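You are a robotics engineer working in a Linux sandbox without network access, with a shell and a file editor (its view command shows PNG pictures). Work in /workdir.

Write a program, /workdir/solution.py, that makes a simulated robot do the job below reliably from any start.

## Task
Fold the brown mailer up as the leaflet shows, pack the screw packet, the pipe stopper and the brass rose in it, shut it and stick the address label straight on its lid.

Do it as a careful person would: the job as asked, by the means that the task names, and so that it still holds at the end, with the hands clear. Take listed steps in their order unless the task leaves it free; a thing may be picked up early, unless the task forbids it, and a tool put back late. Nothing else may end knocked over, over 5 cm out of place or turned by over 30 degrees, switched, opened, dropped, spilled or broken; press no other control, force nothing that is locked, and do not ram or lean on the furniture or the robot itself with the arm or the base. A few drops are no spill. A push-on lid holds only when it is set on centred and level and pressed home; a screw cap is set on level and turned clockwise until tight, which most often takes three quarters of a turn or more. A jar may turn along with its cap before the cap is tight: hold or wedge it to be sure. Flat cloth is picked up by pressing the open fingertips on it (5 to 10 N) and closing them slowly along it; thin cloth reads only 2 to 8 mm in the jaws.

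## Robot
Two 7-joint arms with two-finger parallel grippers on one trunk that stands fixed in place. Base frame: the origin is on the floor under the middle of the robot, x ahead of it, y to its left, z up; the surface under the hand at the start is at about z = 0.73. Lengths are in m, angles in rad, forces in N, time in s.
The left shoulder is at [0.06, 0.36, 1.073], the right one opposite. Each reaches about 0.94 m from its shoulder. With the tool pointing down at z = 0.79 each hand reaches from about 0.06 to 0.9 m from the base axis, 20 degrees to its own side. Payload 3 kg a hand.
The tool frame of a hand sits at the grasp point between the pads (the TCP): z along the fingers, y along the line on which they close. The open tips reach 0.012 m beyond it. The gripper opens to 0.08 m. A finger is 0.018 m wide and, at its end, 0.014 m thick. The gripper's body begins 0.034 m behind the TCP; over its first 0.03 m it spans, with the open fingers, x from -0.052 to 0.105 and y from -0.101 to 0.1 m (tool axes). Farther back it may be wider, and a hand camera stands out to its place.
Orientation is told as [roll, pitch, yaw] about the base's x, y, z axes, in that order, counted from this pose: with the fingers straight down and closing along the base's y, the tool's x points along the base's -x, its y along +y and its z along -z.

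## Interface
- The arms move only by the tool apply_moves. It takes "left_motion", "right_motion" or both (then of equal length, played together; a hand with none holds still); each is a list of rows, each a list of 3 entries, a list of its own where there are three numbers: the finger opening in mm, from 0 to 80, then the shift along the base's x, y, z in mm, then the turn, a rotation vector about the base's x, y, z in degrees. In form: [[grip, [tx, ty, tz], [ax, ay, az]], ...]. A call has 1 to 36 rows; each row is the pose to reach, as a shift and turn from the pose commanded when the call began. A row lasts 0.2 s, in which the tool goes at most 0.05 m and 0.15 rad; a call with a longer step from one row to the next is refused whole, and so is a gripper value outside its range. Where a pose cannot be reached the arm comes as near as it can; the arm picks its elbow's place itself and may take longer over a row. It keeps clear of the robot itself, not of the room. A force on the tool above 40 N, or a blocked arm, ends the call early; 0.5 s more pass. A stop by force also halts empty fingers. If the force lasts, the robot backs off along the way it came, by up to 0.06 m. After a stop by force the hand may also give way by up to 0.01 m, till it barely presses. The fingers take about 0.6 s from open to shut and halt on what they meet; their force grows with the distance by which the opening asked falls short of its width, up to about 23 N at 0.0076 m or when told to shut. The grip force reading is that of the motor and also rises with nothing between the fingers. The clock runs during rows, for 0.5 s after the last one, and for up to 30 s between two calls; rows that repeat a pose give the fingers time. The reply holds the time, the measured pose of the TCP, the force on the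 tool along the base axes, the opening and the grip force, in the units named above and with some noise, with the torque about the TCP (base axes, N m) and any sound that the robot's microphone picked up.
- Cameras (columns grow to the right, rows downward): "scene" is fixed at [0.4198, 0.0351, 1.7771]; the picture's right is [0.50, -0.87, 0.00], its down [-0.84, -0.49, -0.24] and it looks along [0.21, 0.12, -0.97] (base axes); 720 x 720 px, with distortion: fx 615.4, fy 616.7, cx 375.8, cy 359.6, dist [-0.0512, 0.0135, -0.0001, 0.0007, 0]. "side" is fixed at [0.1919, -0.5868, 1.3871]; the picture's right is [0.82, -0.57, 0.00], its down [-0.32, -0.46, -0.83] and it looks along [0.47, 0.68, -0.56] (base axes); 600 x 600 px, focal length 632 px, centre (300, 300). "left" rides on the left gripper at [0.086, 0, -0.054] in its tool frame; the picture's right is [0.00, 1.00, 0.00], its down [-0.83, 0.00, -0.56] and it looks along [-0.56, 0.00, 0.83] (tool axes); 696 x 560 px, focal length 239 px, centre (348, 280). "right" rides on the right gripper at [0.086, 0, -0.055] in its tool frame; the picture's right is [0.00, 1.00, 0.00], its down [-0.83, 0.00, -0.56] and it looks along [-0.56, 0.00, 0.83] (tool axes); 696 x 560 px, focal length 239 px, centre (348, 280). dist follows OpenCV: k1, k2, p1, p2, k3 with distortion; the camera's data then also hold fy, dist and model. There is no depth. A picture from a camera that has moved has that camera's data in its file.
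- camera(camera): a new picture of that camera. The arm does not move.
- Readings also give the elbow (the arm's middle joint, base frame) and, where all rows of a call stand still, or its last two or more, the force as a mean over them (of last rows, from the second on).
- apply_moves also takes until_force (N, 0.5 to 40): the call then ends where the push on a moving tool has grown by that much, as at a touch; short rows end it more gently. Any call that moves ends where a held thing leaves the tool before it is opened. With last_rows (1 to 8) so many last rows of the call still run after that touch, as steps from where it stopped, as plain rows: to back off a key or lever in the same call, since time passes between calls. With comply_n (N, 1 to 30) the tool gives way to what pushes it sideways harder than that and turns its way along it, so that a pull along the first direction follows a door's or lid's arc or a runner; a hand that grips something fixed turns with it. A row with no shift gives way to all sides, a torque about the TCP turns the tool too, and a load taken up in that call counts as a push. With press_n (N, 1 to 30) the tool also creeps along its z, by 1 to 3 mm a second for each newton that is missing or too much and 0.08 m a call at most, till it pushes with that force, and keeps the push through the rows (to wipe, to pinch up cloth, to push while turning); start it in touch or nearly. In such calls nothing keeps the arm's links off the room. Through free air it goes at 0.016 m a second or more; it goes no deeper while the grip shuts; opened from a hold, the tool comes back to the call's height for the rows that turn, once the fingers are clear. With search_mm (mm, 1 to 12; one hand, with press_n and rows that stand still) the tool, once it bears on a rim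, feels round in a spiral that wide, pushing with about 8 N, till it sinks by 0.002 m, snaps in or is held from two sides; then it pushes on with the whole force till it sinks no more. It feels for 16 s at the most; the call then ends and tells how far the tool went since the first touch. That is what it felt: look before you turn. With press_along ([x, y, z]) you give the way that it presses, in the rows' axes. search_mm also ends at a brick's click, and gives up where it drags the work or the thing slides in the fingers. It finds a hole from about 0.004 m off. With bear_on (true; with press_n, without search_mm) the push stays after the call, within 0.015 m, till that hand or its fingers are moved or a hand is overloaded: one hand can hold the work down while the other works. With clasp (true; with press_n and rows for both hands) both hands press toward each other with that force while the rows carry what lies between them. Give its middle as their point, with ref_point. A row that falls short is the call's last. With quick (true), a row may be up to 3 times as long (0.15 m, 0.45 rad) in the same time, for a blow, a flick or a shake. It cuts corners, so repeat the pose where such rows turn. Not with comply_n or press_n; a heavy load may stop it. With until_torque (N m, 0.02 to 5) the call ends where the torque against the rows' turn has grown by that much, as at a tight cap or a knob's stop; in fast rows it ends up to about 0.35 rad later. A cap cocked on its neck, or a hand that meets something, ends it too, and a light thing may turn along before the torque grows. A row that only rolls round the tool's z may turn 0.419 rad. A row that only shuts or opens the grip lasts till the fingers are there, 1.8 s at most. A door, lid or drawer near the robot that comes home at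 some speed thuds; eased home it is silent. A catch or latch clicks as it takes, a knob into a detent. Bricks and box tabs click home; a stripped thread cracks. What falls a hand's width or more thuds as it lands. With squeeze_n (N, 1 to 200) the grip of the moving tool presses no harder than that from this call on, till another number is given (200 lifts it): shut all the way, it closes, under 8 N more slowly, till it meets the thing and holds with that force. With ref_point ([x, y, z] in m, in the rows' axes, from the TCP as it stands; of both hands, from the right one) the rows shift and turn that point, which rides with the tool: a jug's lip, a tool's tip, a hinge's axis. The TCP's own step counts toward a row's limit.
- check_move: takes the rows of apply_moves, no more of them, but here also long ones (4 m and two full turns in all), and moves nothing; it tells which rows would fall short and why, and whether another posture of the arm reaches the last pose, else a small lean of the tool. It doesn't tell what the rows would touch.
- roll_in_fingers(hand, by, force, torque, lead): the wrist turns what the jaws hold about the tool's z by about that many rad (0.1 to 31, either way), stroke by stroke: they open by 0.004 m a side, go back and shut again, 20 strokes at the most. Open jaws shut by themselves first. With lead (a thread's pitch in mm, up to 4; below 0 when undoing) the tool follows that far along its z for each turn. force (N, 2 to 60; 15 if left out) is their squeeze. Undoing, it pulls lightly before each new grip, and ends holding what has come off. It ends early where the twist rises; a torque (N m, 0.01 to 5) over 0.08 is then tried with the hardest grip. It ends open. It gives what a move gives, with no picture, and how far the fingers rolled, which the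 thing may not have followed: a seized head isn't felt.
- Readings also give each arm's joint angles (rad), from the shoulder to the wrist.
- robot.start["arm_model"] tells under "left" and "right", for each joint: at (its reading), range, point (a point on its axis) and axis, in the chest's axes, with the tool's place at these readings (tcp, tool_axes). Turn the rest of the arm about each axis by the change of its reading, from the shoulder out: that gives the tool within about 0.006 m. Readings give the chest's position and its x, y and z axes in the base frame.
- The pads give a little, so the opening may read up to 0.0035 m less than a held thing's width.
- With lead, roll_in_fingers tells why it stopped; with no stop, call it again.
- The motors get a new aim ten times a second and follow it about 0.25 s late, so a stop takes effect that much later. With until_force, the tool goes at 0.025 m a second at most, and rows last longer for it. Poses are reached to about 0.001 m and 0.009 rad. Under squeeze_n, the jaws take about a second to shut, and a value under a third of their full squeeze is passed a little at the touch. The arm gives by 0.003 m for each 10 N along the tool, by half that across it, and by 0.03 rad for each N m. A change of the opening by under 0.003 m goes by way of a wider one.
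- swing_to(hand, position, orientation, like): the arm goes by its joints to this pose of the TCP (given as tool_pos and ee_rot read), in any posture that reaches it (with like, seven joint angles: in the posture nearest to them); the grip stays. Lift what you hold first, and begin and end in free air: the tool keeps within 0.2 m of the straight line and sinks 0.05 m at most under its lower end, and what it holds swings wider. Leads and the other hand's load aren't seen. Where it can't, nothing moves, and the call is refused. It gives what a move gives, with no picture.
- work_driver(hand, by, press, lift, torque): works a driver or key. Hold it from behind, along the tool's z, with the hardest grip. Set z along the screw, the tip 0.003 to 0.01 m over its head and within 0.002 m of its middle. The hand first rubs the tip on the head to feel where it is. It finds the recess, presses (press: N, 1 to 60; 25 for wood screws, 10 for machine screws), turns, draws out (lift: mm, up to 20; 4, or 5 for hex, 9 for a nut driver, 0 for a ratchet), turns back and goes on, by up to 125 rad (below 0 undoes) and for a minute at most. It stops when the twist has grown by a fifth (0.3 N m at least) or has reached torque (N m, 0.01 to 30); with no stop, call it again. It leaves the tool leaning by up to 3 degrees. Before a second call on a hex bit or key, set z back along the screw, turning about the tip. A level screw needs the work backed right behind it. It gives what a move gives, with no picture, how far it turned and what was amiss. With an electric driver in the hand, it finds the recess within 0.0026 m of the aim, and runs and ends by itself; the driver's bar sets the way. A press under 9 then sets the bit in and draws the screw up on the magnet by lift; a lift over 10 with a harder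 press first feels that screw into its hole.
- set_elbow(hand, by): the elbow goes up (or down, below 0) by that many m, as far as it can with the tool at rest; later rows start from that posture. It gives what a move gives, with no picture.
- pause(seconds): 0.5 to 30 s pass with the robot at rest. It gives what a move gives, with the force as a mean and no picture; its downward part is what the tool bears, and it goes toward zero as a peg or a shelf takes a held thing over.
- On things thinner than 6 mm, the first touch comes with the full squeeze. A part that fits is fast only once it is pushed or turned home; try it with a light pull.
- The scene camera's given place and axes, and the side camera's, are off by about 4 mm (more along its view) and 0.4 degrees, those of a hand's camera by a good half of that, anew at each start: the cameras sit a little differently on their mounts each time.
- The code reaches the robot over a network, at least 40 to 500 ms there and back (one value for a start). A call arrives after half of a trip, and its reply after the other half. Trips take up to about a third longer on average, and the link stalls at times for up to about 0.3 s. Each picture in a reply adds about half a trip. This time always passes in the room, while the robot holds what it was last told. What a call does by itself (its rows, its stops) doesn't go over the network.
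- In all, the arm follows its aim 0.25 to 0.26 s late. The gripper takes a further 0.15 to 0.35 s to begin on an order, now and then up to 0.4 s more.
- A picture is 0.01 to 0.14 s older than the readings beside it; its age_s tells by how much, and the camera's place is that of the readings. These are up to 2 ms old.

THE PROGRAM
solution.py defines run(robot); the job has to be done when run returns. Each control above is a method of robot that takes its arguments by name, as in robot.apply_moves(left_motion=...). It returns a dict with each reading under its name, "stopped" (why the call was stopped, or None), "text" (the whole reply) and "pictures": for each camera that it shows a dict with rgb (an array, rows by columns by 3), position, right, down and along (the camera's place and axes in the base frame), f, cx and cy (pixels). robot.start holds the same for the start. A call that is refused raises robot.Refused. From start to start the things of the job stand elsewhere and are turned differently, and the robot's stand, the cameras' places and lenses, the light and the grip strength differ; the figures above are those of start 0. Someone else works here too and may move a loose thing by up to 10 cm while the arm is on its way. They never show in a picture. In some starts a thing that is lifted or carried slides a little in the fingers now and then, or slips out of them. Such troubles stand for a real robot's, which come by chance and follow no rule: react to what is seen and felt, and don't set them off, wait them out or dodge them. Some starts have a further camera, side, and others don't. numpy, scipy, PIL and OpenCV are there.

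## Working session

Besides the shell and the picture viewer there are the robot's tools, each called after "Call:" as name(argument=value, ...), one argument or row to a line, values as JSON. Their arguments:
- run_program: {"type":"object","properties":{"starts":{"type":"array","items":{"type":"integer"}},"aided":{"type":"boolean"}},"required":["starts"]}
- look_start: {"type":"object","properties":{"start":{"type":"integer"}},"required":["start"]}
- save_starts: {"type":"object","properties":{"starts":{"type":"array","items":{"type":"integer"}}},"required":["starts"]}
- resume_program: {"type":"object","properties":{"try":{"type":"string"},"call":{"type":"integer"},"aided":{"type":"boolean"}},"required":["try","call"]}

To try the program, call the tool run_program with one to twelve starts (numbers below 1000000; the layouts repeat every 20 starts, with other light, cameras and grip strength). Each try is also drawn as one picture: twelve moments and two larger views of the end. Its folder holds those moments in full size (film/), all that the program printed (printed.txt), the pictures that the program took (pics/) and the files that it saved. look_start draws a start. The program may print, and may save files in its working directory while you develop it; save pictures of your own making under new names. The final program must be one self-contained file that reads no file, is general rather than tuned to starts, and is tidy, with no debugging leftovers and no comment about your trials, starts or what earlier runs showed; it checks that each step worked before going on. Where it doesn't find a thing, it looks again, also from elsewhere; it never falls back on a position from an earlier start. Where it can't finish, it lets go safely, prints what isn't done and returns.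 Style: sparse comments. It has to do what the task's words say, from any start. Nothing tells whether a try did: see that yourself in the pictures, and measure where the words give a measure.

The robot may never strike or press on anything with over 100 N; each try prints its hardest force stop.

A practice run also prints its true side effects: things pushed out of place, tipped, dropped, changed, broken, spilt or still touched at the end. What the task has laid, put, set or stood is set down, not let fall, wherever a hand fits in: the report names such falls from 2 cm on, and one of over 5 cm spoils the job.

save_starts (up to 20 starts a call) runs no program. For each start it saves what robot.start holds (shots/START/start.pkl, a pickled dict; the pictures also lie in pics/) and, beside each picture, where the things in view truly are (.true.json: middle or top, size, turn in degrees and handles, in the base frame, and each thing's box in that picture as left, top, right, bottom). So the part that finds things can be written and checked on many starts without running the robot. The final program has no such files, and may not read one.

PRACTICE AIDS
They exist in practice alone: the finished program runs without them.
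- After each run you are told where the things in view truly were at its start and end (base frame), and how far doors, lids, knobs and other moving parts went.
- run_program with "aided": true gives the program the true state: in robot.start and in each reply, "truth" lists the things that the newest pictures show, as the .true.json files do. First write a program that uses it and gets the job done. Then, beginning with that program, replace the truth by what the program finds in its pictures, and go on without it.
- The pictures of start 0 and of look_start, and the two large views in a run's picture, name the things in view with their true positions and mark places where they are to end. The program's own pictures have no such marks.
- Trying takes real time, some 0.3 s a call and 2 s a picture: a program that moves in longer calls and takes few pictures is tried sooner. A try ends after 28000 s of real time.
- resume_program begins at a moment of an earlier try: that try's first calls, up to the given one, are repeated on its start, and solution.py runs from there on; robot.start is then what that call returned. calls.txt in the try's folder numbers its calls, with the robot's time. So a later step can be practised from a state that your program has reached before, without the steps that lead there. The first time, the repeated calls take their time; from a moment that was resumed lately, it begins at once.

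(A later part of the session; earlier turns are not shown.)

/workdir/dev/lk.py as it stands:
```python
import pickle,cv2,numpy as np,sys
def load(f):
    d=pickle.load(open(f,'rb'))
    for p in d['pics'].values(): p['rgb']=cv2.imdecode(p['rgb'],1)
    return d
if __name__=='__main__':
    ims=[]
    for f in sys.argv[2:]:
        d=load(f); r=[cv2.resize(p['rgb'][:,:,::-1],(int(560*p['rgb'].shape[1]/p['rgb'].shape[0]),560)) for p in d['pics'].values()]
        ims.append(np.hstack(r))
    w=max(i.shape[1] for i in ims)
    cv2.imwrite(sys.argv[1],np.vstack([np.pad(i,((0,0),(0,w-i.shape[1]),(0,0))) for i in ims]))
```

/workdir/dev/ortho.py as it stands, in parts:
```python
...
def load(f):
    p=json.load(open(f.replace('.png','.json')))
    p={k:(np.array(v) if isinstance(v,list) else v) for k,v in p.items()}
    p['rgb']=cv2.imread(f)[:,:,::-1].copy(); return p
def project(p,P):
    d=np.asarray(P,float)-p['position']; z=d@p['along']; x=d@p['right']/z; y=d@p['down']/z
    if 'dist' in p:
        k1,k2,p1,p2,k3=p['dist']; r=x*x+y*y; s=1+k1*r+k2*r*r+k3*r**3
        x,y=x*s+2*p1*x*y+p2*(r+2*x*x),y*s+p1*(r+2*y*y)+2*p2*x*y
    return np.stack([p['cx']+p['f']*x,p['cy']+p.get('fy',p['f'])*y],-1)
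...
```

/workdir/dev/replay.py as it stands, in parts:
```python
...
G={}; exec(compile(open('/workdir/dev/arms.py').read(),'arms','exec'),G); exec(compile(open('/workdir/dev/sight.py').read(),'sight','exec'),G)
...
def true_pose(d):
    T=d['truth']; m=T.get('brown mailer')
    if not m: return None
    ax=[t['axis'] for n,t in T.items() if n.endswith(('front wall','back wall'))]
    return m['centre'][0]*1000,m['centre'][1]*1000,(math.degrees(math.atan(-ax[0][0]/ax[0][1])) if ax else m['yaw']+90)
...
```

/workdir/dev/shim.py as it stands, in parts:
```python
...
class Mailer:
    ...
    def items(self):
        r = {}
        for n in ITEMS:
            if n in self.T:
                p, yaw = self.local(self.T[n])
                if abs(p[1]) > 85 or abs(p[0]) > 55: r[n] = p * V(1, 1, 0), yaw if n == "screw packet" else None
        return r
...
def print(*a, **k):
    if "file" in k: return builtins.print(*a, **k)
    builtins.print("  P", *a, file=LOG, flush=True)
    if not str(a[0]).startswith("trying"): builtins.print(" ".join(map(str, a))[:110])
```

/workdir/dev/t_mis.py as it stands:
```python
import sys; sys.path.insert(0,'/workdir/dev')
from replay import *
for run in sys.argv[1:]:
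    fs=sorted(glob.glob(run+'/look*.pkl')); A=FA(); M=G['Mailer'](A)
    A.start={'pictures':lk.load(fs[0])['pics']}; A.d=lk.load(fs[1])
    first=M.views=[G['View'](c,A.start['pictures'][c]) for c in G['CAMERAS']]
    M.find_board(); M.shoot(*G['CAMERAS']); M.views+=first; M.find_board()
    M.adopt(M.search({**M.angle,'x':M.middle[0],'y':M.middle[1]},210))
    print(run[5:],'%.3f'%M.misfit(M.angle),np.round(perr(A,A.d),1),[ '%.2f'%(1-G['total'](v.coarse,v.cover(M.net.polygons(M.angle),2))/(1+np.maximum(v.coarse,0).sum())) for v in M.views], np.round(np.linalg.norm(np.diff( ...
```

View /workdir/runs/089_start103/film.png

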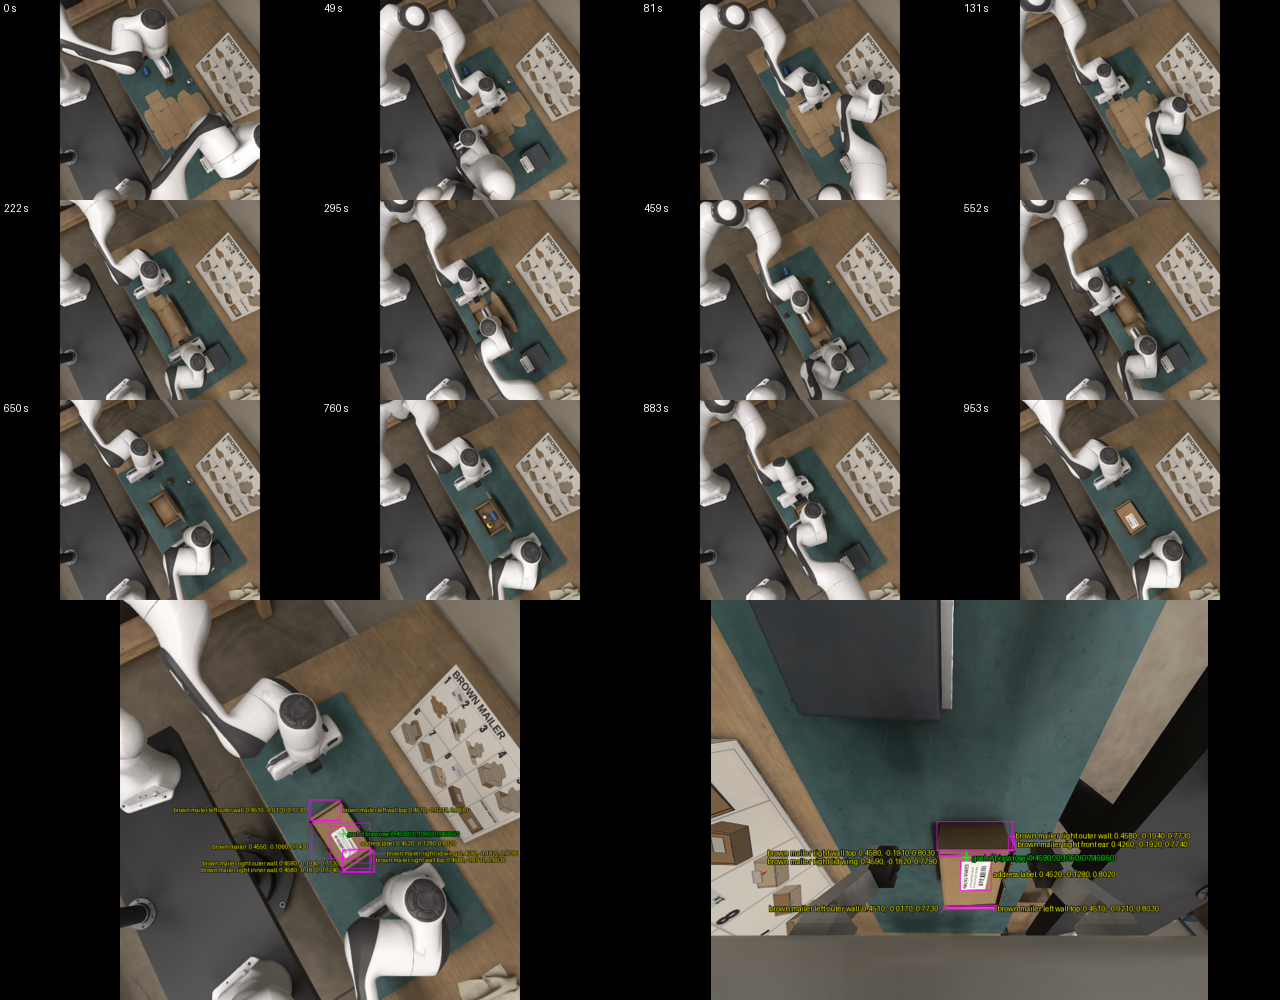

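```bash
cd /workdir; export OMP_NUM_THREADS=1; awk '/^lock_side left/{c++} c==1' runs/089_start115/moves.txt | grep 'lift_outer\|roll_in\|bear' | cut -c1-240; echo --- 101;  awk '/^lock_side left/{c++} c==1' runs/089_start101/moves.txt | grep 'roll_in' | head -5| cut -c1-240; echo --- 100; grep '^shut\|^brace\|look.* shut\|fold_wing right t' runs/089_start100/moves.txt | cut -c1-220; echo --- 114; grep '^shut\|^brace\|look.* shut\|fold_wing right t' runs/089_start114/moves.txt | cut -c1-220; python3 dev/t_mis.py runs/089_start111 runs/089_start101
```

```text
hold_down:bear t314 c0 |l [-10.7,199.9,130.0] d[1,0,0] F[0,0,0] w62 |R [-5.6,-168.3,4.4] d[1,0,-8] F[-1,-4,22] w70 e1.12 q2.6,-1.8,0.9,-0.1
lift_outer:872 t347 c0 |L [-8.1,150.9,30.2] d[0,3,0] F[1,-4,0] w3 e1.21 q2.6,-1.6,1.0,1.5 |r [-4.6,-168.5,4.8] d[0,0,-8] F[-1,-1,22] w70
lift_outer:875 t353 c0 |L [-8.4,92.3,95.2] d[0,2,0] F[0,2,0] w2 e1.23 q2.6,-1.3,1.1,1.5 |r [-4.6,-168.5,4.8] d[0,0,-8] F[-1,-1,22] w70
lift_outer:876 t356 c0 |L [-8.2,133.3,75.8] d[0,1,0] F[0,0,-1] w62 e1.22 q2.6,-1.4,1.0,1.5 |r [-4.6,-168.4,4.8] d[0,-1,-8] F[0,-1,22] w70
lift_outer:877 t358 c0 |L [-11.0,187.4,125.3] d[1,3,0] F[0,0,0] w76 e1.24 q2.7,-1.3,1.1,1.3 |r [-4.6,-168.4,4.8] d[0,-1,-8] F[-1,-2,22] w70
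roll_in:889 t360 c0 |L [-18.4,206.8,58.4] d[0,1,-1] F[0,0,0] w62 e1.11 q2.7,-1.3,0.9,0.8 |r [-4.8,-168.3,4.7] d[0,-1,-8] F[-1,-1,23] w70
roll_in:890 t363 c0 |L [-15.1,112.4,57.4] d[1,1,0] F[0,1,1] w62 e1.10 q2.7,-1.6,0.8,1.2 |r [-4.8,-168.3,4.7] d[0,-1,-8] F[0,0,22] w70
roll_in:891 t366 c0 |L [-9.4,63.2,58.2] d[-1,1,-1] F[0,1,0] w62 e1.09 q2.6,-1.9,0.7,1.5 |r [-4.7,-168.3,4.7] d[0,-1,-8] F[-1,0,21] w70
roll_in:892 t369 c0 |L [-10.6,68.0,27.5] d[1,2,-1] F[1,0,0] w43 e1.13 q2.5,-1.7,1.1,1.7 |r [-4.5,-168.8,4.7] d[0,0,-8] F[0,-3,22] w70
  ! roll_in:893 stopped in row 5 (right hand): the force on the tool passed its limit at 40 N (the readings are from after the stop); the commanded pose is now the measured one [[-10, 79, 25]]
roll_in:893 t373 c0 |L [-9.9,78.7,25.2] d[0,0,0] F[0,0,1] w21 e1.15 q2.5,-1.7,1.1,1.7 |r [-4.2,-168.2,5.0] d[0,0,0] F[0,0,1] w70 stopped in row 5 (right hand): the force on the tool passed its limit at 40 N (the readings are from after the 
--- 101
roll_in:889 t410 c0 |L [-17.8,205.8,57.3] d[0,2,0] F[0,0,0] w62 e1.09 q2.7,-1.3,0.9,1.0 |r [-4.2,-168.1,4.6] d[0,-1,-9] F[0,-1,28] w70
roll_in:890 t413 c0 |L [-15.2,112.8,59.5] d[1,0,-2] F[0,1,3] w62 e1.08 q2.6,-1.6,0.8,1.3 |r [-4.1,-168.0,4.6] d[0,-1,-9] F[-1,0,27] w70
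roll_in:891 t416 c0 |L [-11.3,63.0,58.7] d[1,1,-1] F[0,0,0] w62 e1.07 q2.5,-1.9,0.8,1.6 |r [-4.0,-168.0,4.6] d[0,-1,-9] F[0,-1,27] w70
roll_in:892 t419 c0 |L [-11.2,68.0,27.7] d[1,2,-1] F[0,1,0] w43 e1.13 q2.4,-1.7,1.1,1.7 |r [-4.0,-168.0,4.6] d[0,-1,-9] F[0,-1,28] w70
roll_in:893 t424 c0 |L [-10.5,80.5,24.0] d[0,1,0] F[-1,-1,2] w19 e1.13 q2.4,-1.7,1.2,1.7 |r [-4.0,-168.1,4.6] d[0,-1,-9] F[0,-4,28] w70
--- 100
  look27 fold_wing right t887 c2 rlw89
shut
brace:1091 t899 c2 |L [-0.5,93.1,58.0] d[0,-1,0] F[-2,0,1] w64 e1.08 q2.2,-1.2,0.6,-0.7 |r [16.0,-200.1,147.6] d[1,0,2] F[0,0,0] w80
brace:bear t900 c2 |L [0.1,92.1,57.6] d[-1,-1,-5] F[1,2,14] w64 e1.08 q2.2,-1.2,0.6,-0.7 |r [15.9,-200.1,147.7] d[1,0,2] F[0,0,0] w80
shut:1116 t903 c2 |l [-0.0,92.3,57.3] d[0,-1,-5] F[-1,3,13] w64 |R [46.8,-8.7,175.8] d[1,1,-1] F[1,0,0] w80 e1.21 q1.7,-1.1,1.3,-0.4
shut:1117 t907 c2 |l [-0.0,92.4,57.2] d[0,-1,-5] F[0,2,12] w64 |R [14.1,-7.7,120.2] d[0,0,-1] F[-1,0,2] w80 e1.20 q1.8,-1.1,1.2,-0.4
shut:1119 t910 c2 |l [-0.0,92.4,57.1] d[0,-1,-5] F[1,1,11] w64 |R [51.2,-8.4,207.3] d[1,0,0] F[0,-1,0] w43 e1.22 q1.7,-1.0,1.3,-0.5
shut:1121 t916 c2 |l [0.6,93.0,56.8] d[0,0,-1] F[1,1,2] w64 |R [14.0,-7.2,156.8] d[0,0,-1] F[0,0,4] w43 e1.22 q1.9,-1.1,1.2,-0.3 stopped in row 23 (right hand): the force on the tool passed its limit at 46 N (the reading
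  look28 shut t931 c2 l7 tf41
shut
brace:1091 t941 c2 |L [-0.4,91.3,59.5] d[0,1,-1] F[1,1,2] w64 e1.09 q2.2,-1.2,0.5,-0.7 |r [16.5,-200.8,147.2] d[3,1,3] F[0,0,1] w79
brace:bear t943 c2 |L [0.4,91.5,58.1] d[0,0,-6] F[-3,1,13] w64 e1.08 q2.2,-1.2,0.5,-0.7 |r [16.3,-200.8,147.3] d[3,1,3] F[0,1,-1] w79
shut:1116 t946 c2 |l [0.7,92.3,57.2] d[0,-1,-5] F[-1,2,11] w64 |R [47.4,-7.7,174.8] d[1,0,0] F[0,1,0] w79 e1.21 q1.7,-1.0,1.3,-0.5
shut:1117 t950 c2 |l [0.7,92.3,57.0] d[0,-1,-5] F[0,2,10] w64 |R [7.6,-8.6,118.8] d[1,1,0] F[-1,1,1] w79 e1.20 q1.9,-1.1,1.2,-0.4
shut:1119 t953 c2 |l [0.8,92.3,57.0] d[-1,-1,-5] F[0,1,10] w64 |R [45.6,-8.0,207.0] d[1,0,0] F[0,0,0] w43 e1.23 q1.7,-1.0,1.3,-0.5
shut:1121 t959 c2 |l [0.8,92.4,56.9] d[-1,-1,-4] F[0,2,9] w64 |R [4.3,-8.1,131.5] d[1,0,0] F[0,2,4] w44 e1.21 q1.9,-1.1,1.2,-0.4
shut:1122 t963 c2 |l [0.9,92.4,56.8] d[-1,-1,-4] F[-1,2,10] w64 |R [-22.4,-7.6,84.8] d[1,0,-1] F[-3,0,4] w44 e1.24 q2.1,-1.6,0.9,0.1
shut:1123 t969 c2 |l [0.9,92.4,56.7] d[-1,-1,-4] F[0,2,12] w64 |R [-34.3,-8.9,63.1] d[0,1,-2] F[-1,-2,5] w43 e1.19 q1.9,-1.1,1.1,-0.3
shut:1125 t970 c2 |l [1.0,92.4,56.7] d[-1,-1,-4] F[-1,2,13] w64 |R [-34.0,-8.7,62.2] d[-1,1,-4] F[-2,-2,9] w43 e1.19 q1.9,-1.1,1.1,-0.3
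shut:1127 t985 c2 |l [1.0,92.7,56.1] d[-1,-1,-4] F[0,4,10] w64 |R [0.1,-170.1,152.2] d[0,0,-2] F[-1,0,1] w44 e1.24 q2.1,-1.0,1.2,-0.6
shut:1128 t987 c2 |L [0.9,149.5,118.1] d[-1,1,2] F[0,0,-1] w64 e1.11 q2.3,-1.1,0.7,-0.8 |r [0.6,-171.0,152.1] d[-1,1,-2] F[0,0,0] w44
  look29 shut t991 c2 l91 tf85
--- 114
  look27 fold_wing right t810 c2 rlw90
shut
brace:1091 t820 c2 |L [-0.0,92.1,59.3] d[0,0,-1] F[-1,0,2] w64 e1.08 q2.1,-1.2,0.6,-0.6 |r [13.3,-200.7,150.7] d[1,0,-1] F[-1,0,0] w80
brace:bear t822 c2 |L [0.0,91.6,59.0] d[0,0,-6] F[1,1,14] w64 e1.08 q2.1,-1.2,0.5,-0.6 |r [13.1,-200.8,150.8] d[2,0,-1] F[0,1,1] w80
shut:1116 t824 c2 |l [0.0,91.4,58.9] d[0,0,-6] F[0,1,15] w64 |R [47.3,-7.5,175.0] d[1,0,0] F[-1,0,0] w80 e1.22 q1.8,-1.0,1.2,-0.5
shut:1117 t828 c2 |l [-0.1,91.6,58.9] d[0,0,-6] F[0,1,13] w64 |R [13.2,-7.9,120.0] d[1,0,-1] F[-1,0,2] w80 e1.21 q1.9,-1.1,1.1,-0.4
shut:1119 t831 c2 |l [-0.1,91.7,58.8] d[0,-1,-6] F[1,2,15] w64 |R [51.9,-8.0,207.0] d[0,0,0] F[1,1,0] w44 e1.23 q1.7,-1.0,1.3,-0.5
shut:1121 t836 c2 |l [-0.1,91.6,58.7] d[0,0,-6] F[0,0,13] w64 |R [5.2,-7.8,132.9] d[0,0,-2] F[0,0,3] w44 e1.22 q1.9,-1.1,1.1,-0.4
shut:1122 t840 c2 |l [-0.1,91.6,58.7] d[0,0,-6] F[1,0,14] w64 |R [-22.2,-7.4,85.4] d[1,-1,-1] F[-2,2,4] w45 e1.25 q2.2,-1.6,0.9,0.1
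shut:1123 t845 c2 |l [-0.1,91.9,58.6] d[0,-1,-6] F[-3,1,16] w64 |R [-33.6,-7.9,62.9] d[-1,0,-2] F[-1,0,7] w43 e1.19 q2.0,-1.1,1.1,-0.3
shut:1125 t847 c2 |l [-0.0,91.9,58.6] d[0,-1,-6] F[-2,1,16] w64 |R [-33.4,-8.0,62.2] d[-1,0,-4] F[-3,-1,10] w43 e1.19 q2.0,-1.1,1.1,-0.3
shut:1127 t860 c2 |l [0.5,91.9,58.4] d[-1,-1,-6] F[-3,1,15] w64 |R [0.1,-170.3,149.9] d[0,0,0] F[0,0,0] w44 e1.24 q2.1,-1.0,1.2,-0.6
shut:1128 t862 c2 |L [0.5,150.2,119.3] d[-1,0,1] F[1,-1,0] w64 e1.10 q2.2,-1.1,0.7,-0.7 |r [0.5,-170.0,149.5] d[0,0,1] F[-1,0,0] w44
  look28 shut t864 c2 l91 tf82
089_start111 0.437 [-0.8 -0.2  0. ] ['0.34', '0.28', '0.65', '0.25', '0.34', '0.71'] [869. 776.]
089_start101 0.020 [-3.  2.  0.] ['0.02', '0.03', '0.01', '0.04', '0.01', '0.01'] [854. 396.]
```

```bash
cd /workdir; python3 dev/lk.py pics/a111.png runs/089_start111/look00.pkl runs/089_start111/look01.pkl; cut -c1-200 runs/089_start111/moves.txt | head -30
```

```text
  start0  t0 c0
park:221 t5 c0 |L [20.8,199.5,150.1] d[-1,1,0] F[0,0,0] w80 e1.40 q2.7,0.0,0.5,-1.0 |R [19.8,-199.7,150.4] d[0,0,0] F[-1,-1,0] w80 e1.39 q2.5,0.0,0.6,-1.4
park:224 t6 c0 |L [20.9,199.2,272.6] d[-1,1,2] F[0,0,-1] w80 e1.40 q2.6,0.1,0.9,-1.0 |r [20.0,-199.6,150.2] d[0,0,0] F[0,0,0] w80
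  swing left
park:226 t12 c0 |L [20.1,200.3,148.9] d[0,0,1] F[0,0,1] w80 e1.27 q2.6,-1.1,1.0,-0.2 |r [20.0,-199.6,150.2] d[0,0,0] F[0,1,0] w80
park:224 t14 c0 |l [20.6,200.1,148.6] d[-1,0,1] F[0,0,-1] w80 |R [20.6,-199.7,275.8] d[-1,0,-1] F[-1,0,0] w80 e1.40 q2.4,0.0,0.9,-1.4
  swing right
park:226 t20 c0 |l [20.5,200.1,148.7] d[-1,0,1] F[-1,0,0] w80 |R [17.9,-199.6,150.8] d[2,0,-1] F[0,-1,0] w80 e1.26 q2.5,-1.1,1.1,-0.6
  shoot1  t20 c0
park:221 t23 c0 |L [20.7,199.8,148.8] d[-1,0,1] F[0,0,0] w80 e1.27 q2.6,-1.1,1.0,-0.2 |R [19.1,-200.7,150.8] d[1,1,-1] F[0,-1,0] w80 e1.26 q2.5,-1.1,1.1,-0.6
  shoot2  t23 c0
park:221 t26 c0 |L [19.7,199.9,148.9] d[0,0,1] F[0,0,0] w80 e1.27 q2.6,-1.1,1.0,-0.2 |R [18.9,-201.0,150.6] d[1,1,-1] F[0,-1,0] w80 e1.27 q2.5,-1.1,1.1,-0.6
  shoot3  t26 c0
park:221 t29 c0 |L [19.4,199.2,149.9] d[1,1,0] F[-1,0,0] w80 e1.27 q2.6,-1.1,1.0,-0.2 |R [19.1,-201.0,149.7] d[1,1,0] F[1,0,0] w80 e1.26 q2.5,-1.1,1.1,-0.6
  shoot4  t29 c0
back_out:238 t32 c0 |L [20.1,199.9,196.8] d[-1,-1,0] F[0,-1,0] w80 e1.28 q2.6,-1.0,1.1,-0.2 |r [19.0,-200.9,149.7] d[1,1,0] F[-1,1,0] w80
back_out:238 t34 c0 |L [19.0,199.8,141.6] d[0,-1,-2] F[1,1,0] w80 e1.27 q2.6,-1.1,1.0,-0.2 |r [19.0,-200.9,149.7] d[1,1,0] F[1,0,0] w80
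back_out:238 t34 c0 |L [20.2,200.4,140.8] d[0,0,-1] F[0,1,0] w80 e1.27 q2.6,-1.2,1.0,-0.2 |r [19.1,-201.0,149.6] d[1,1,0] F[0,0,1] w80
back_out:238 t36 c0 |l [20.2,200.4,140.9] d[0,0,-1] F[0,-1,0] w80 |R [19.9,-200.6,197.6] d[-1,0,-1] F[-1,1,0] w80 e1.27 q2.4,-1.0,1.2,-0.7
back_out:238 t38 c0 |l [20.3,200.5,140.8] d[0,0,-1] F[0,-1,0] w80 |R [19.0,-199.7,141.4] d[0,-1,-1] F[1,0,1] w80 e1.26 q2.5,-1.1,1.1,-0.6
back_out:238 t38 c0 |l [20.1,200.4,140.9] d[0,0,-1] F[0,1,0] w80 |R [20.2,-199.1,140.3] d[0,-1,0] F[0,-1,0] w80 e1.26 q2.5,-1.1,1.1,-0.6
  P stopped (the flat mailer is not to be seen); not done: find the label; crease the front wall; draw the mailer within reach; raise the front and back walls; fold in the left ears; fold in the right
```

View /workdir/pics/a111.png

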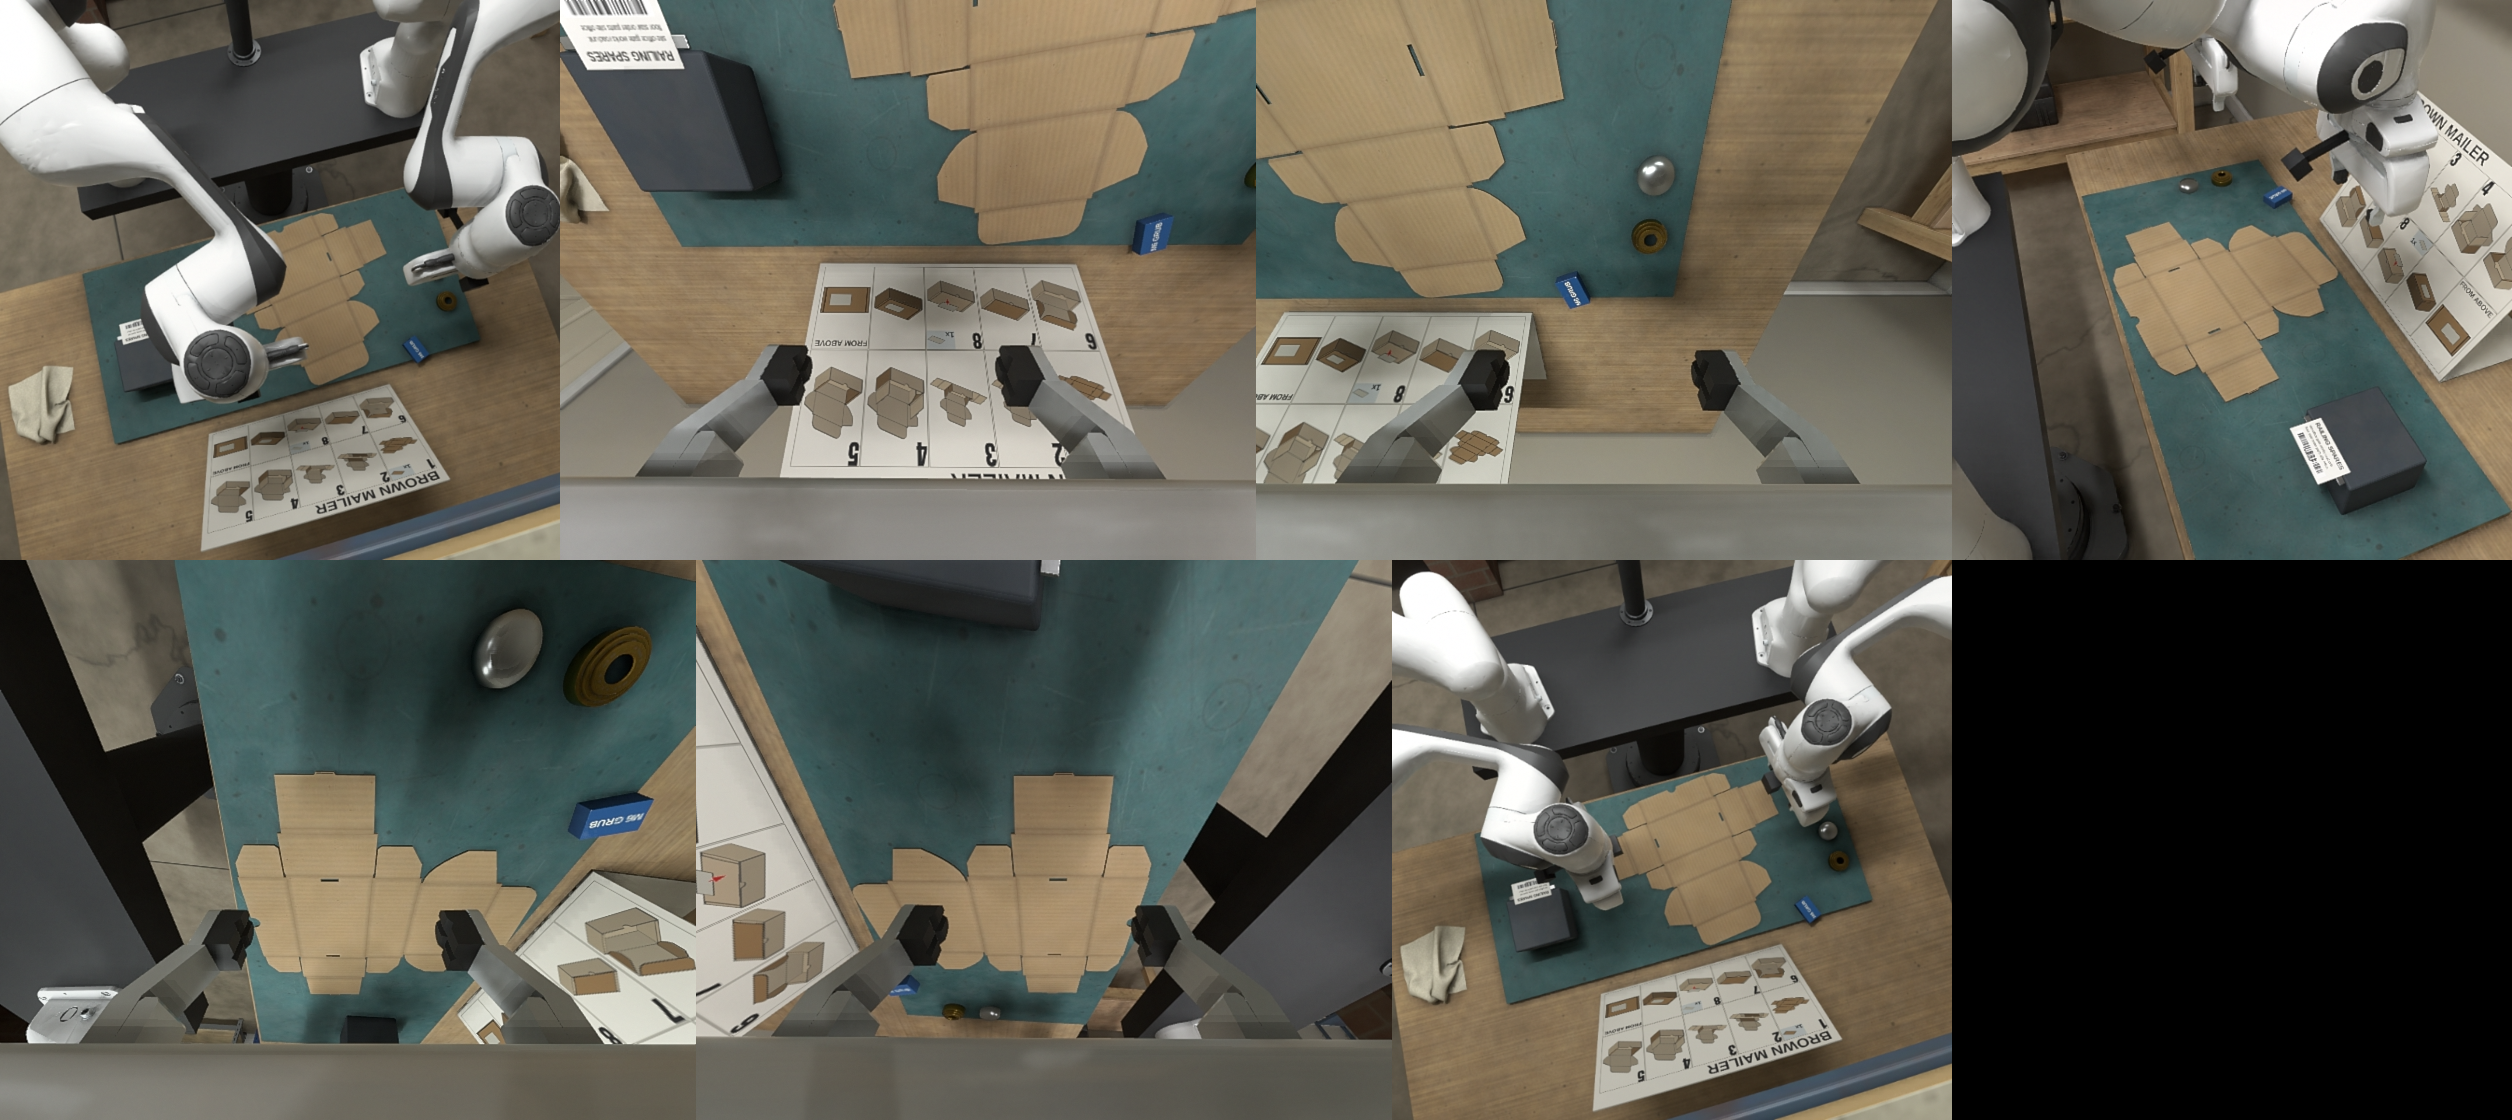

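```bash
cd /workdir; export OMP_NUM_THREADS=1; cat > dev/t_board.py <<'E'
import sys; sys.path.insert(0,'/workdir/dev')
from replay import *
seen=set()
def comps(views):
    P = G['grid'](680, 742.) + G['X'] * 550
    teal = sum(G['sample'](np.float32(v.board), v.project(P)) for v in views) > 0.6
    teal = cv2.morphologyEx(np.uint8(teal), cv2.MORPH_OPEN, np.ones((7, 7)))
    n,lab,st,c=cv2.connectedComponentsWithStats(teal)
    o=np.argsort(-st[1:,4])+1
    return [(int(st[i,4]),int(c[i,0]*2-130),int(c[i,1]*2-680)) for i in o[:5]]
for run in sorted(glob.glob('runs/*_start*'))[::-1]:
    s=run.split('start')[1]
    fs=sorted(glob.glob(run+'/look*.pkl'))
    if s in seen or len(fs)<2: continue
    d=lk.load(fs[0])
    if d.get('tag')!='start' or not all(c in d['pics'] for c in G['CAMERAS']): continue
    seen.add(s); t=true_pose(d)
    first=[G['View'](c,d['pics'][c]) for c in G['CAMERAS']]
    d1=lk.load(fs[1]); more=[G['View'](c,d1['pics'][c]) for c in d1['pics']]
    f=lambda L:' '.join(f"{a}"+('' if abs(x-t[0]-75)<205 and abs(y-t[1])<500 else '!!') for a,x,y in L)
    print(s,f(comps(first)),'|',f(comps(first+more)),end=' ;; ')
E
python3 dev/t_board.py
```

```text
119 28702 25788 114 | 57605 ;; 117 29361 21739 77 | 56280 ;; 115 28383 23517 71 | 28834 24735 134 ;; 114 29184 24432 | 56936 ;; 112 27918 18716 1370 77 49 | 30951 26802 ;; 111 25160 20017 667!! 256!! 180 | 34764 21245 720!! 344!! 178!! ;; 108 52298 | 56333 ;; 103 28673 20560 960 86 | 57143 ;; 102 28755 24821 56 | 55684 ;; 101 27487 14461 787 70 | 28469 25272 94 ;; 100 53134 | 55348 ;; 99 54063 | 56429 ;; 95 28715 24313 131 | 29307 25557 131 56 ;; 91 28089 21443 | 34251 22188 ;; 90 28310 24023 113 | 28674 25490 122 ;; 88 54941 | 57867 ;; 86 30414 26231 210 | 31334 27828 244 56 56 ;; 85 28716 22466 78 | 29327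 26934 ;; 84 53854 | 57334 ;; 83 28036 22695 70 63 | 28938 25981 78 ;; 82 53977 | 57667 ;; 81 29253 19257 784 64 | 58045 ;; 80 28616 25017 | 29747 27612 ;; 79 30189 26060 108 | 59298 ;; 77 54778 | 58283 ;; 75 29248 17250 1315 78 | 57412 ;; 74 55744 | 57218 ;; 73 53486 | 55508 ;; 71 31365 21122 | 34646 21948 ;; 68 53255 | 56480 ;; 63 28270 24515 | 55481 ;; 62 53436 | 56497 ;; 61 28437 23346 94 | 28957 25062 112 ;; 59 28656 24674 166 | 29730 26373 ;; 57 27741 20995 71 | 54017 ;; 55 28957 23422 71 | 30999 26922 171 ;; 54 29868 26009 | 59506 ;; 53 29270 22268 | 54865 ;; 51 20740 20735 1304 255 | 34278 21439 ;; 48 28244 22344 100 | 29587 24548 123 56 ;; 43 27583 23925 71 | 28449 25009 80 70 ;; 42 28026 24495 124 | 29245 25702 139 ;; 41 29347 17887 830 76 | 31000 27032 103 ;; 6 28595 24871 95 | 57023 ;; 4 53777 | 56982 ;; 39 28523 23953 161 132 | 56356 ;; 37 27840 22755 70 | 29635 24929 106 ;; 36 53950 | 56034 ;; 35 54120 | 56192 ;; 34 28590 25014 | 54643 ;; 3 27810 22906 49 | 29486 25833 131 77 63 ;; 25 29968 21235 1346 77 | 59576 ;; 11 29614 21410 377 80 | 31516 21796 377 80 ;; 1 28968 25185 63 | 30577 27315 178 ;; 0 52924 70 63 49 | 56615 70 63 49 ;; 8 29540 24533 | 57319 ;; 5 30351 23913 | 57507 ;; 17 27976 23058 78 | 29128 26394 110 49 ;; 16 28973 24487 | 57044 ;; 15 27993 22350 49 | 29098 25455 91 ;; 14 51690 | 54009 ;; 
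```

```bash
cd /workdir; python3 - <<'E'
import sys,glob; sys.path.insert(0,'dev'); import lk,pickle
for run in sorted(glob.glob('runs/089_*')):
    fs=sorted(glob.glob(run+'/look*.pkl'))
    if len(fs)<25: continue
    print(run[-3:],end=' ')
    for side in ('left','right'):
        L=[]
        for f in fs:
            d=pickle.load(open(f,'rb')); T=d['truth']
            a=[T.get(f'brown mailer {side} {n}',{}).get('now') for n in ('outer wall','wall top','inner wall')]
            if a[1] is not None and a[1]>60: L.append('/'.join('-' if x is None else f'{x:.0f}' for x in a))
        print(side,L[0],L[len(L)//2],L[-1],end=' | ')
    print()
d=pickle.load(open(fs[-1],'rb'))
for k,v in list(d['truth'].items())[:5]: print(v)
E
awk '/^lock_side left/{c++} c==1' runs/089_start117/moves.txt | grep '^press_ridge\|^lock_side:' | head -16 | cut -c1-170
```

```text
100 left 90/90/89 90/90/89 90/89/- | right -/61/10 90/90/89 90/89/90 | 
102 left 90/89/90 90/89/90 90/87/- | right 90/91/88 90/91/88 90/89/90 | 
103 left 90/91/89 90/90/89 90/89/- | right -/61/10 90/91/88 90/90/90 | 
108 left 1/61/10 90/90/- 90/90/- | right 90/90/89 90/90/89 90/88/91 | 
112 left 1/62/9 90/90/89 90/89/- | right 90/91/88 90/91/88 90/90/89 | 
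114 left 0/62/9 90/90/89 90/90/- | right -/63/8 90/92/88 90/91/89 | 
115 left 90/90/89 90/90/- 90/89/- | right 90/91/88 90/91/88 90/89/90 | 
117 left 90/80/99 90/80/100 90/78/102 | right 90/90/89 90/90/89 90/88/91 | 
119 left 0/65/6 90/90/90 90/89/90 | right -/60/10 90/90/89 90/89/90 | 
{'name': 'brown mailer', 'centre': [0.552, -0.078, 0.743], 'size': [0.176, 0.103, 0.003], 'yaw': -89.0, 'tilt': 0, 'foot_top_z': [0.742, 0.745]}
{'name': 'screw packet', 'centre': [0.58, -0.078, 0.753], 'size': [0.052, 0.034, 0.017], 'yaw': 89.0, 'tilt': 0, 'foot_top_z': [0.745, 0.762]}
{'name': 'brown mailer inside', 'top': [0.556, -0.078, 0.745], 'size': [0.132, 0.076], 'yaw': -89.0}
{'name': 'pipe stopper', 'centre': [0.538, -0.053, 0.753], 'size': [0.042, 0.042, 0.017], 'yaw': -177.0, 'tilt': 0, 'foot_top_z': [0.745, 0.762]}
{'name': 'brass rose', 'centre': [0.538, -0.103, 0.753], 'size': [0.046, 0.046, 0.017], 'yaw': -158.0, 'tilt': 0, 'foot_top_z': [0.745, 0.762]}
lock_side:916 t310 c0 |L [-9.8,200.6,130.2] d[0,-1,0] F[0,0,0] w62 e1.21 q2.2,-1.1,1.2,1.3 |R [-6.2,-166.7,129.6] d[1,-1,0] F[0,1,0] w70 e1.24 q2.6,-1.1,0.9,-0.8
lock_side:930 t374 c0 |l [-10.1,80.0,24.8] d[0,1,-1] F[0,0,0] w19 |R [-5.1,-165.7,28.8] d[1,-1,1] F[0,0,-1] w70 e1.20 q2.5,-1.4,0.8,-0.7
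lock_side:931 t378 c0 |L [-12.9,83.9,25.1] d[1,1,-1] F[0,-1,0] w9 e1.16 q2.0,-1.4,1.0,1.5 |r [-5.0,-165.5,28.9] d[1,-1,1] F[1,1,0] w70
lock_side:932 t380 c0 |L [-6.2,84.7,24.0] d[1,1,-2] F[-2,0,3] w9 e1.15 q1.9,-1.3,1.1,1.5 |r [-5.0,-165.4,28.9] d[1,-1,1] F[-1,0,1] w70
lock_side:934 t381 c0 |l [-6.2,84.7,23.9] d[1,1,-2] F[-1,1,3] w9 |R [-0.9,-178.7,110.0] d[1,-1,0] F[-1,0,1] w70 e1.24 q2.5,-1.2,0.9,-0.8
lock_side:936 t394 c0 |l [-6.0,84.6,23.5] d[1,1,-2] F[0,1,4] w9 |R [-1.0,-167.4,89.0] d[1,-1,1] F[0,0,1] w49 e1.23 q2.5,-1.2,0.8,-0.7
press_ridge:898 t400 c0 |L [-7.1,83.5,24.6] d[1,1,-1] F[1,-1,0] w13 e1.15 q1.9,-1.3,1.1,1.5 |r [-0.1,-166.6,4.9] d[0,-2,-7] F[-2,0,22] w50
press_ridge:902 t401 c0 |L [-7.6,83.3,23.2] d[1,1,-2] F[2,-1,0] w13 e1.15 q1.9,-1.3,1.1,1.5 |r [-0.1,-166.5,4.9] d[0,-2,-7] F[-2,1,22] w50
press_ridge:902 t402 c0 |L [-7.7,84.0,20.6] d[2,1,-1] F[-1,-3,2] w13 e1.15 q1.9,-1.3,1.1,1.5 |r [-0.0,-166.5,4.9] d[0,-2,-7] F[-1,-1,21] w50
press_ridge:902 t404 c0 |L [-7.9,83.8,19.5] d[2,1,-2] F[1,-1,1] w13 e1.15 q1.9,-1.3,1.1,1.5 |r [-0.0,-166.5,4.9] d[0,-2,-7] F[-2,0,22] w50
press_ridge:902 t406 c0 |L [-7.6,83.4,18.6] d[1,1,-3] F[-1,-1,5] w13 e1.15 q1.9,-1.4,1.1,1.5 |r [-0.0,-166.5,4.9] d[0,-2,-7] F[-1,1,21] w50
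press_ridge:902 t407 c0 |L [-7.5,83.3,18.6] d[1,1,-4] F[1,0,6] w13 e1.15 q1.9,-1.4,1.1,1.5 |r [-0.0,-166.5,4.9] d[0,-2,-7] F[-1,0,21] w50
press_ridge:903 t409 c0 |L [-7.3,84.5,18.7] d[1,0,-4] F[-1,5,8] w9 e1.15 q1.9,-1.3,1.1,1.5 |r [0.1,-166.5,4.9] d[0,-2,-7] F[-1,0,21] w50
press_ridge:902 t410 c0 |L [-7.2,84.4,18.6] d[1,0,-8] F[-4,7,17] w9 e1.15 q1.9,-1.3,1.1,1.5 |r [0.1,-166.6,4.9] d[0,-2,-7] F[0,-1,21] w50
press_ridge:902 t412 c0 |L [-7.1,84.3,18.4] d[1,0,-12] F[-3,8,25] w9 e1.15 q1.9,-1.4,1.1,1.5 |r [0.1,-166.8,4.8] d[0,-2,-7] F[0,-2,22] w50
press_ridge:902 t414 c0 |L [-7.3,84.4,17.9] d[1,0,-13] F[-3,8,28] w9 e1.15 q1.9,-1.4,1.1,1.5 |r [0.1,-166.9,4.8] d[0,-1,-7] F[0,-1,21] w50
```

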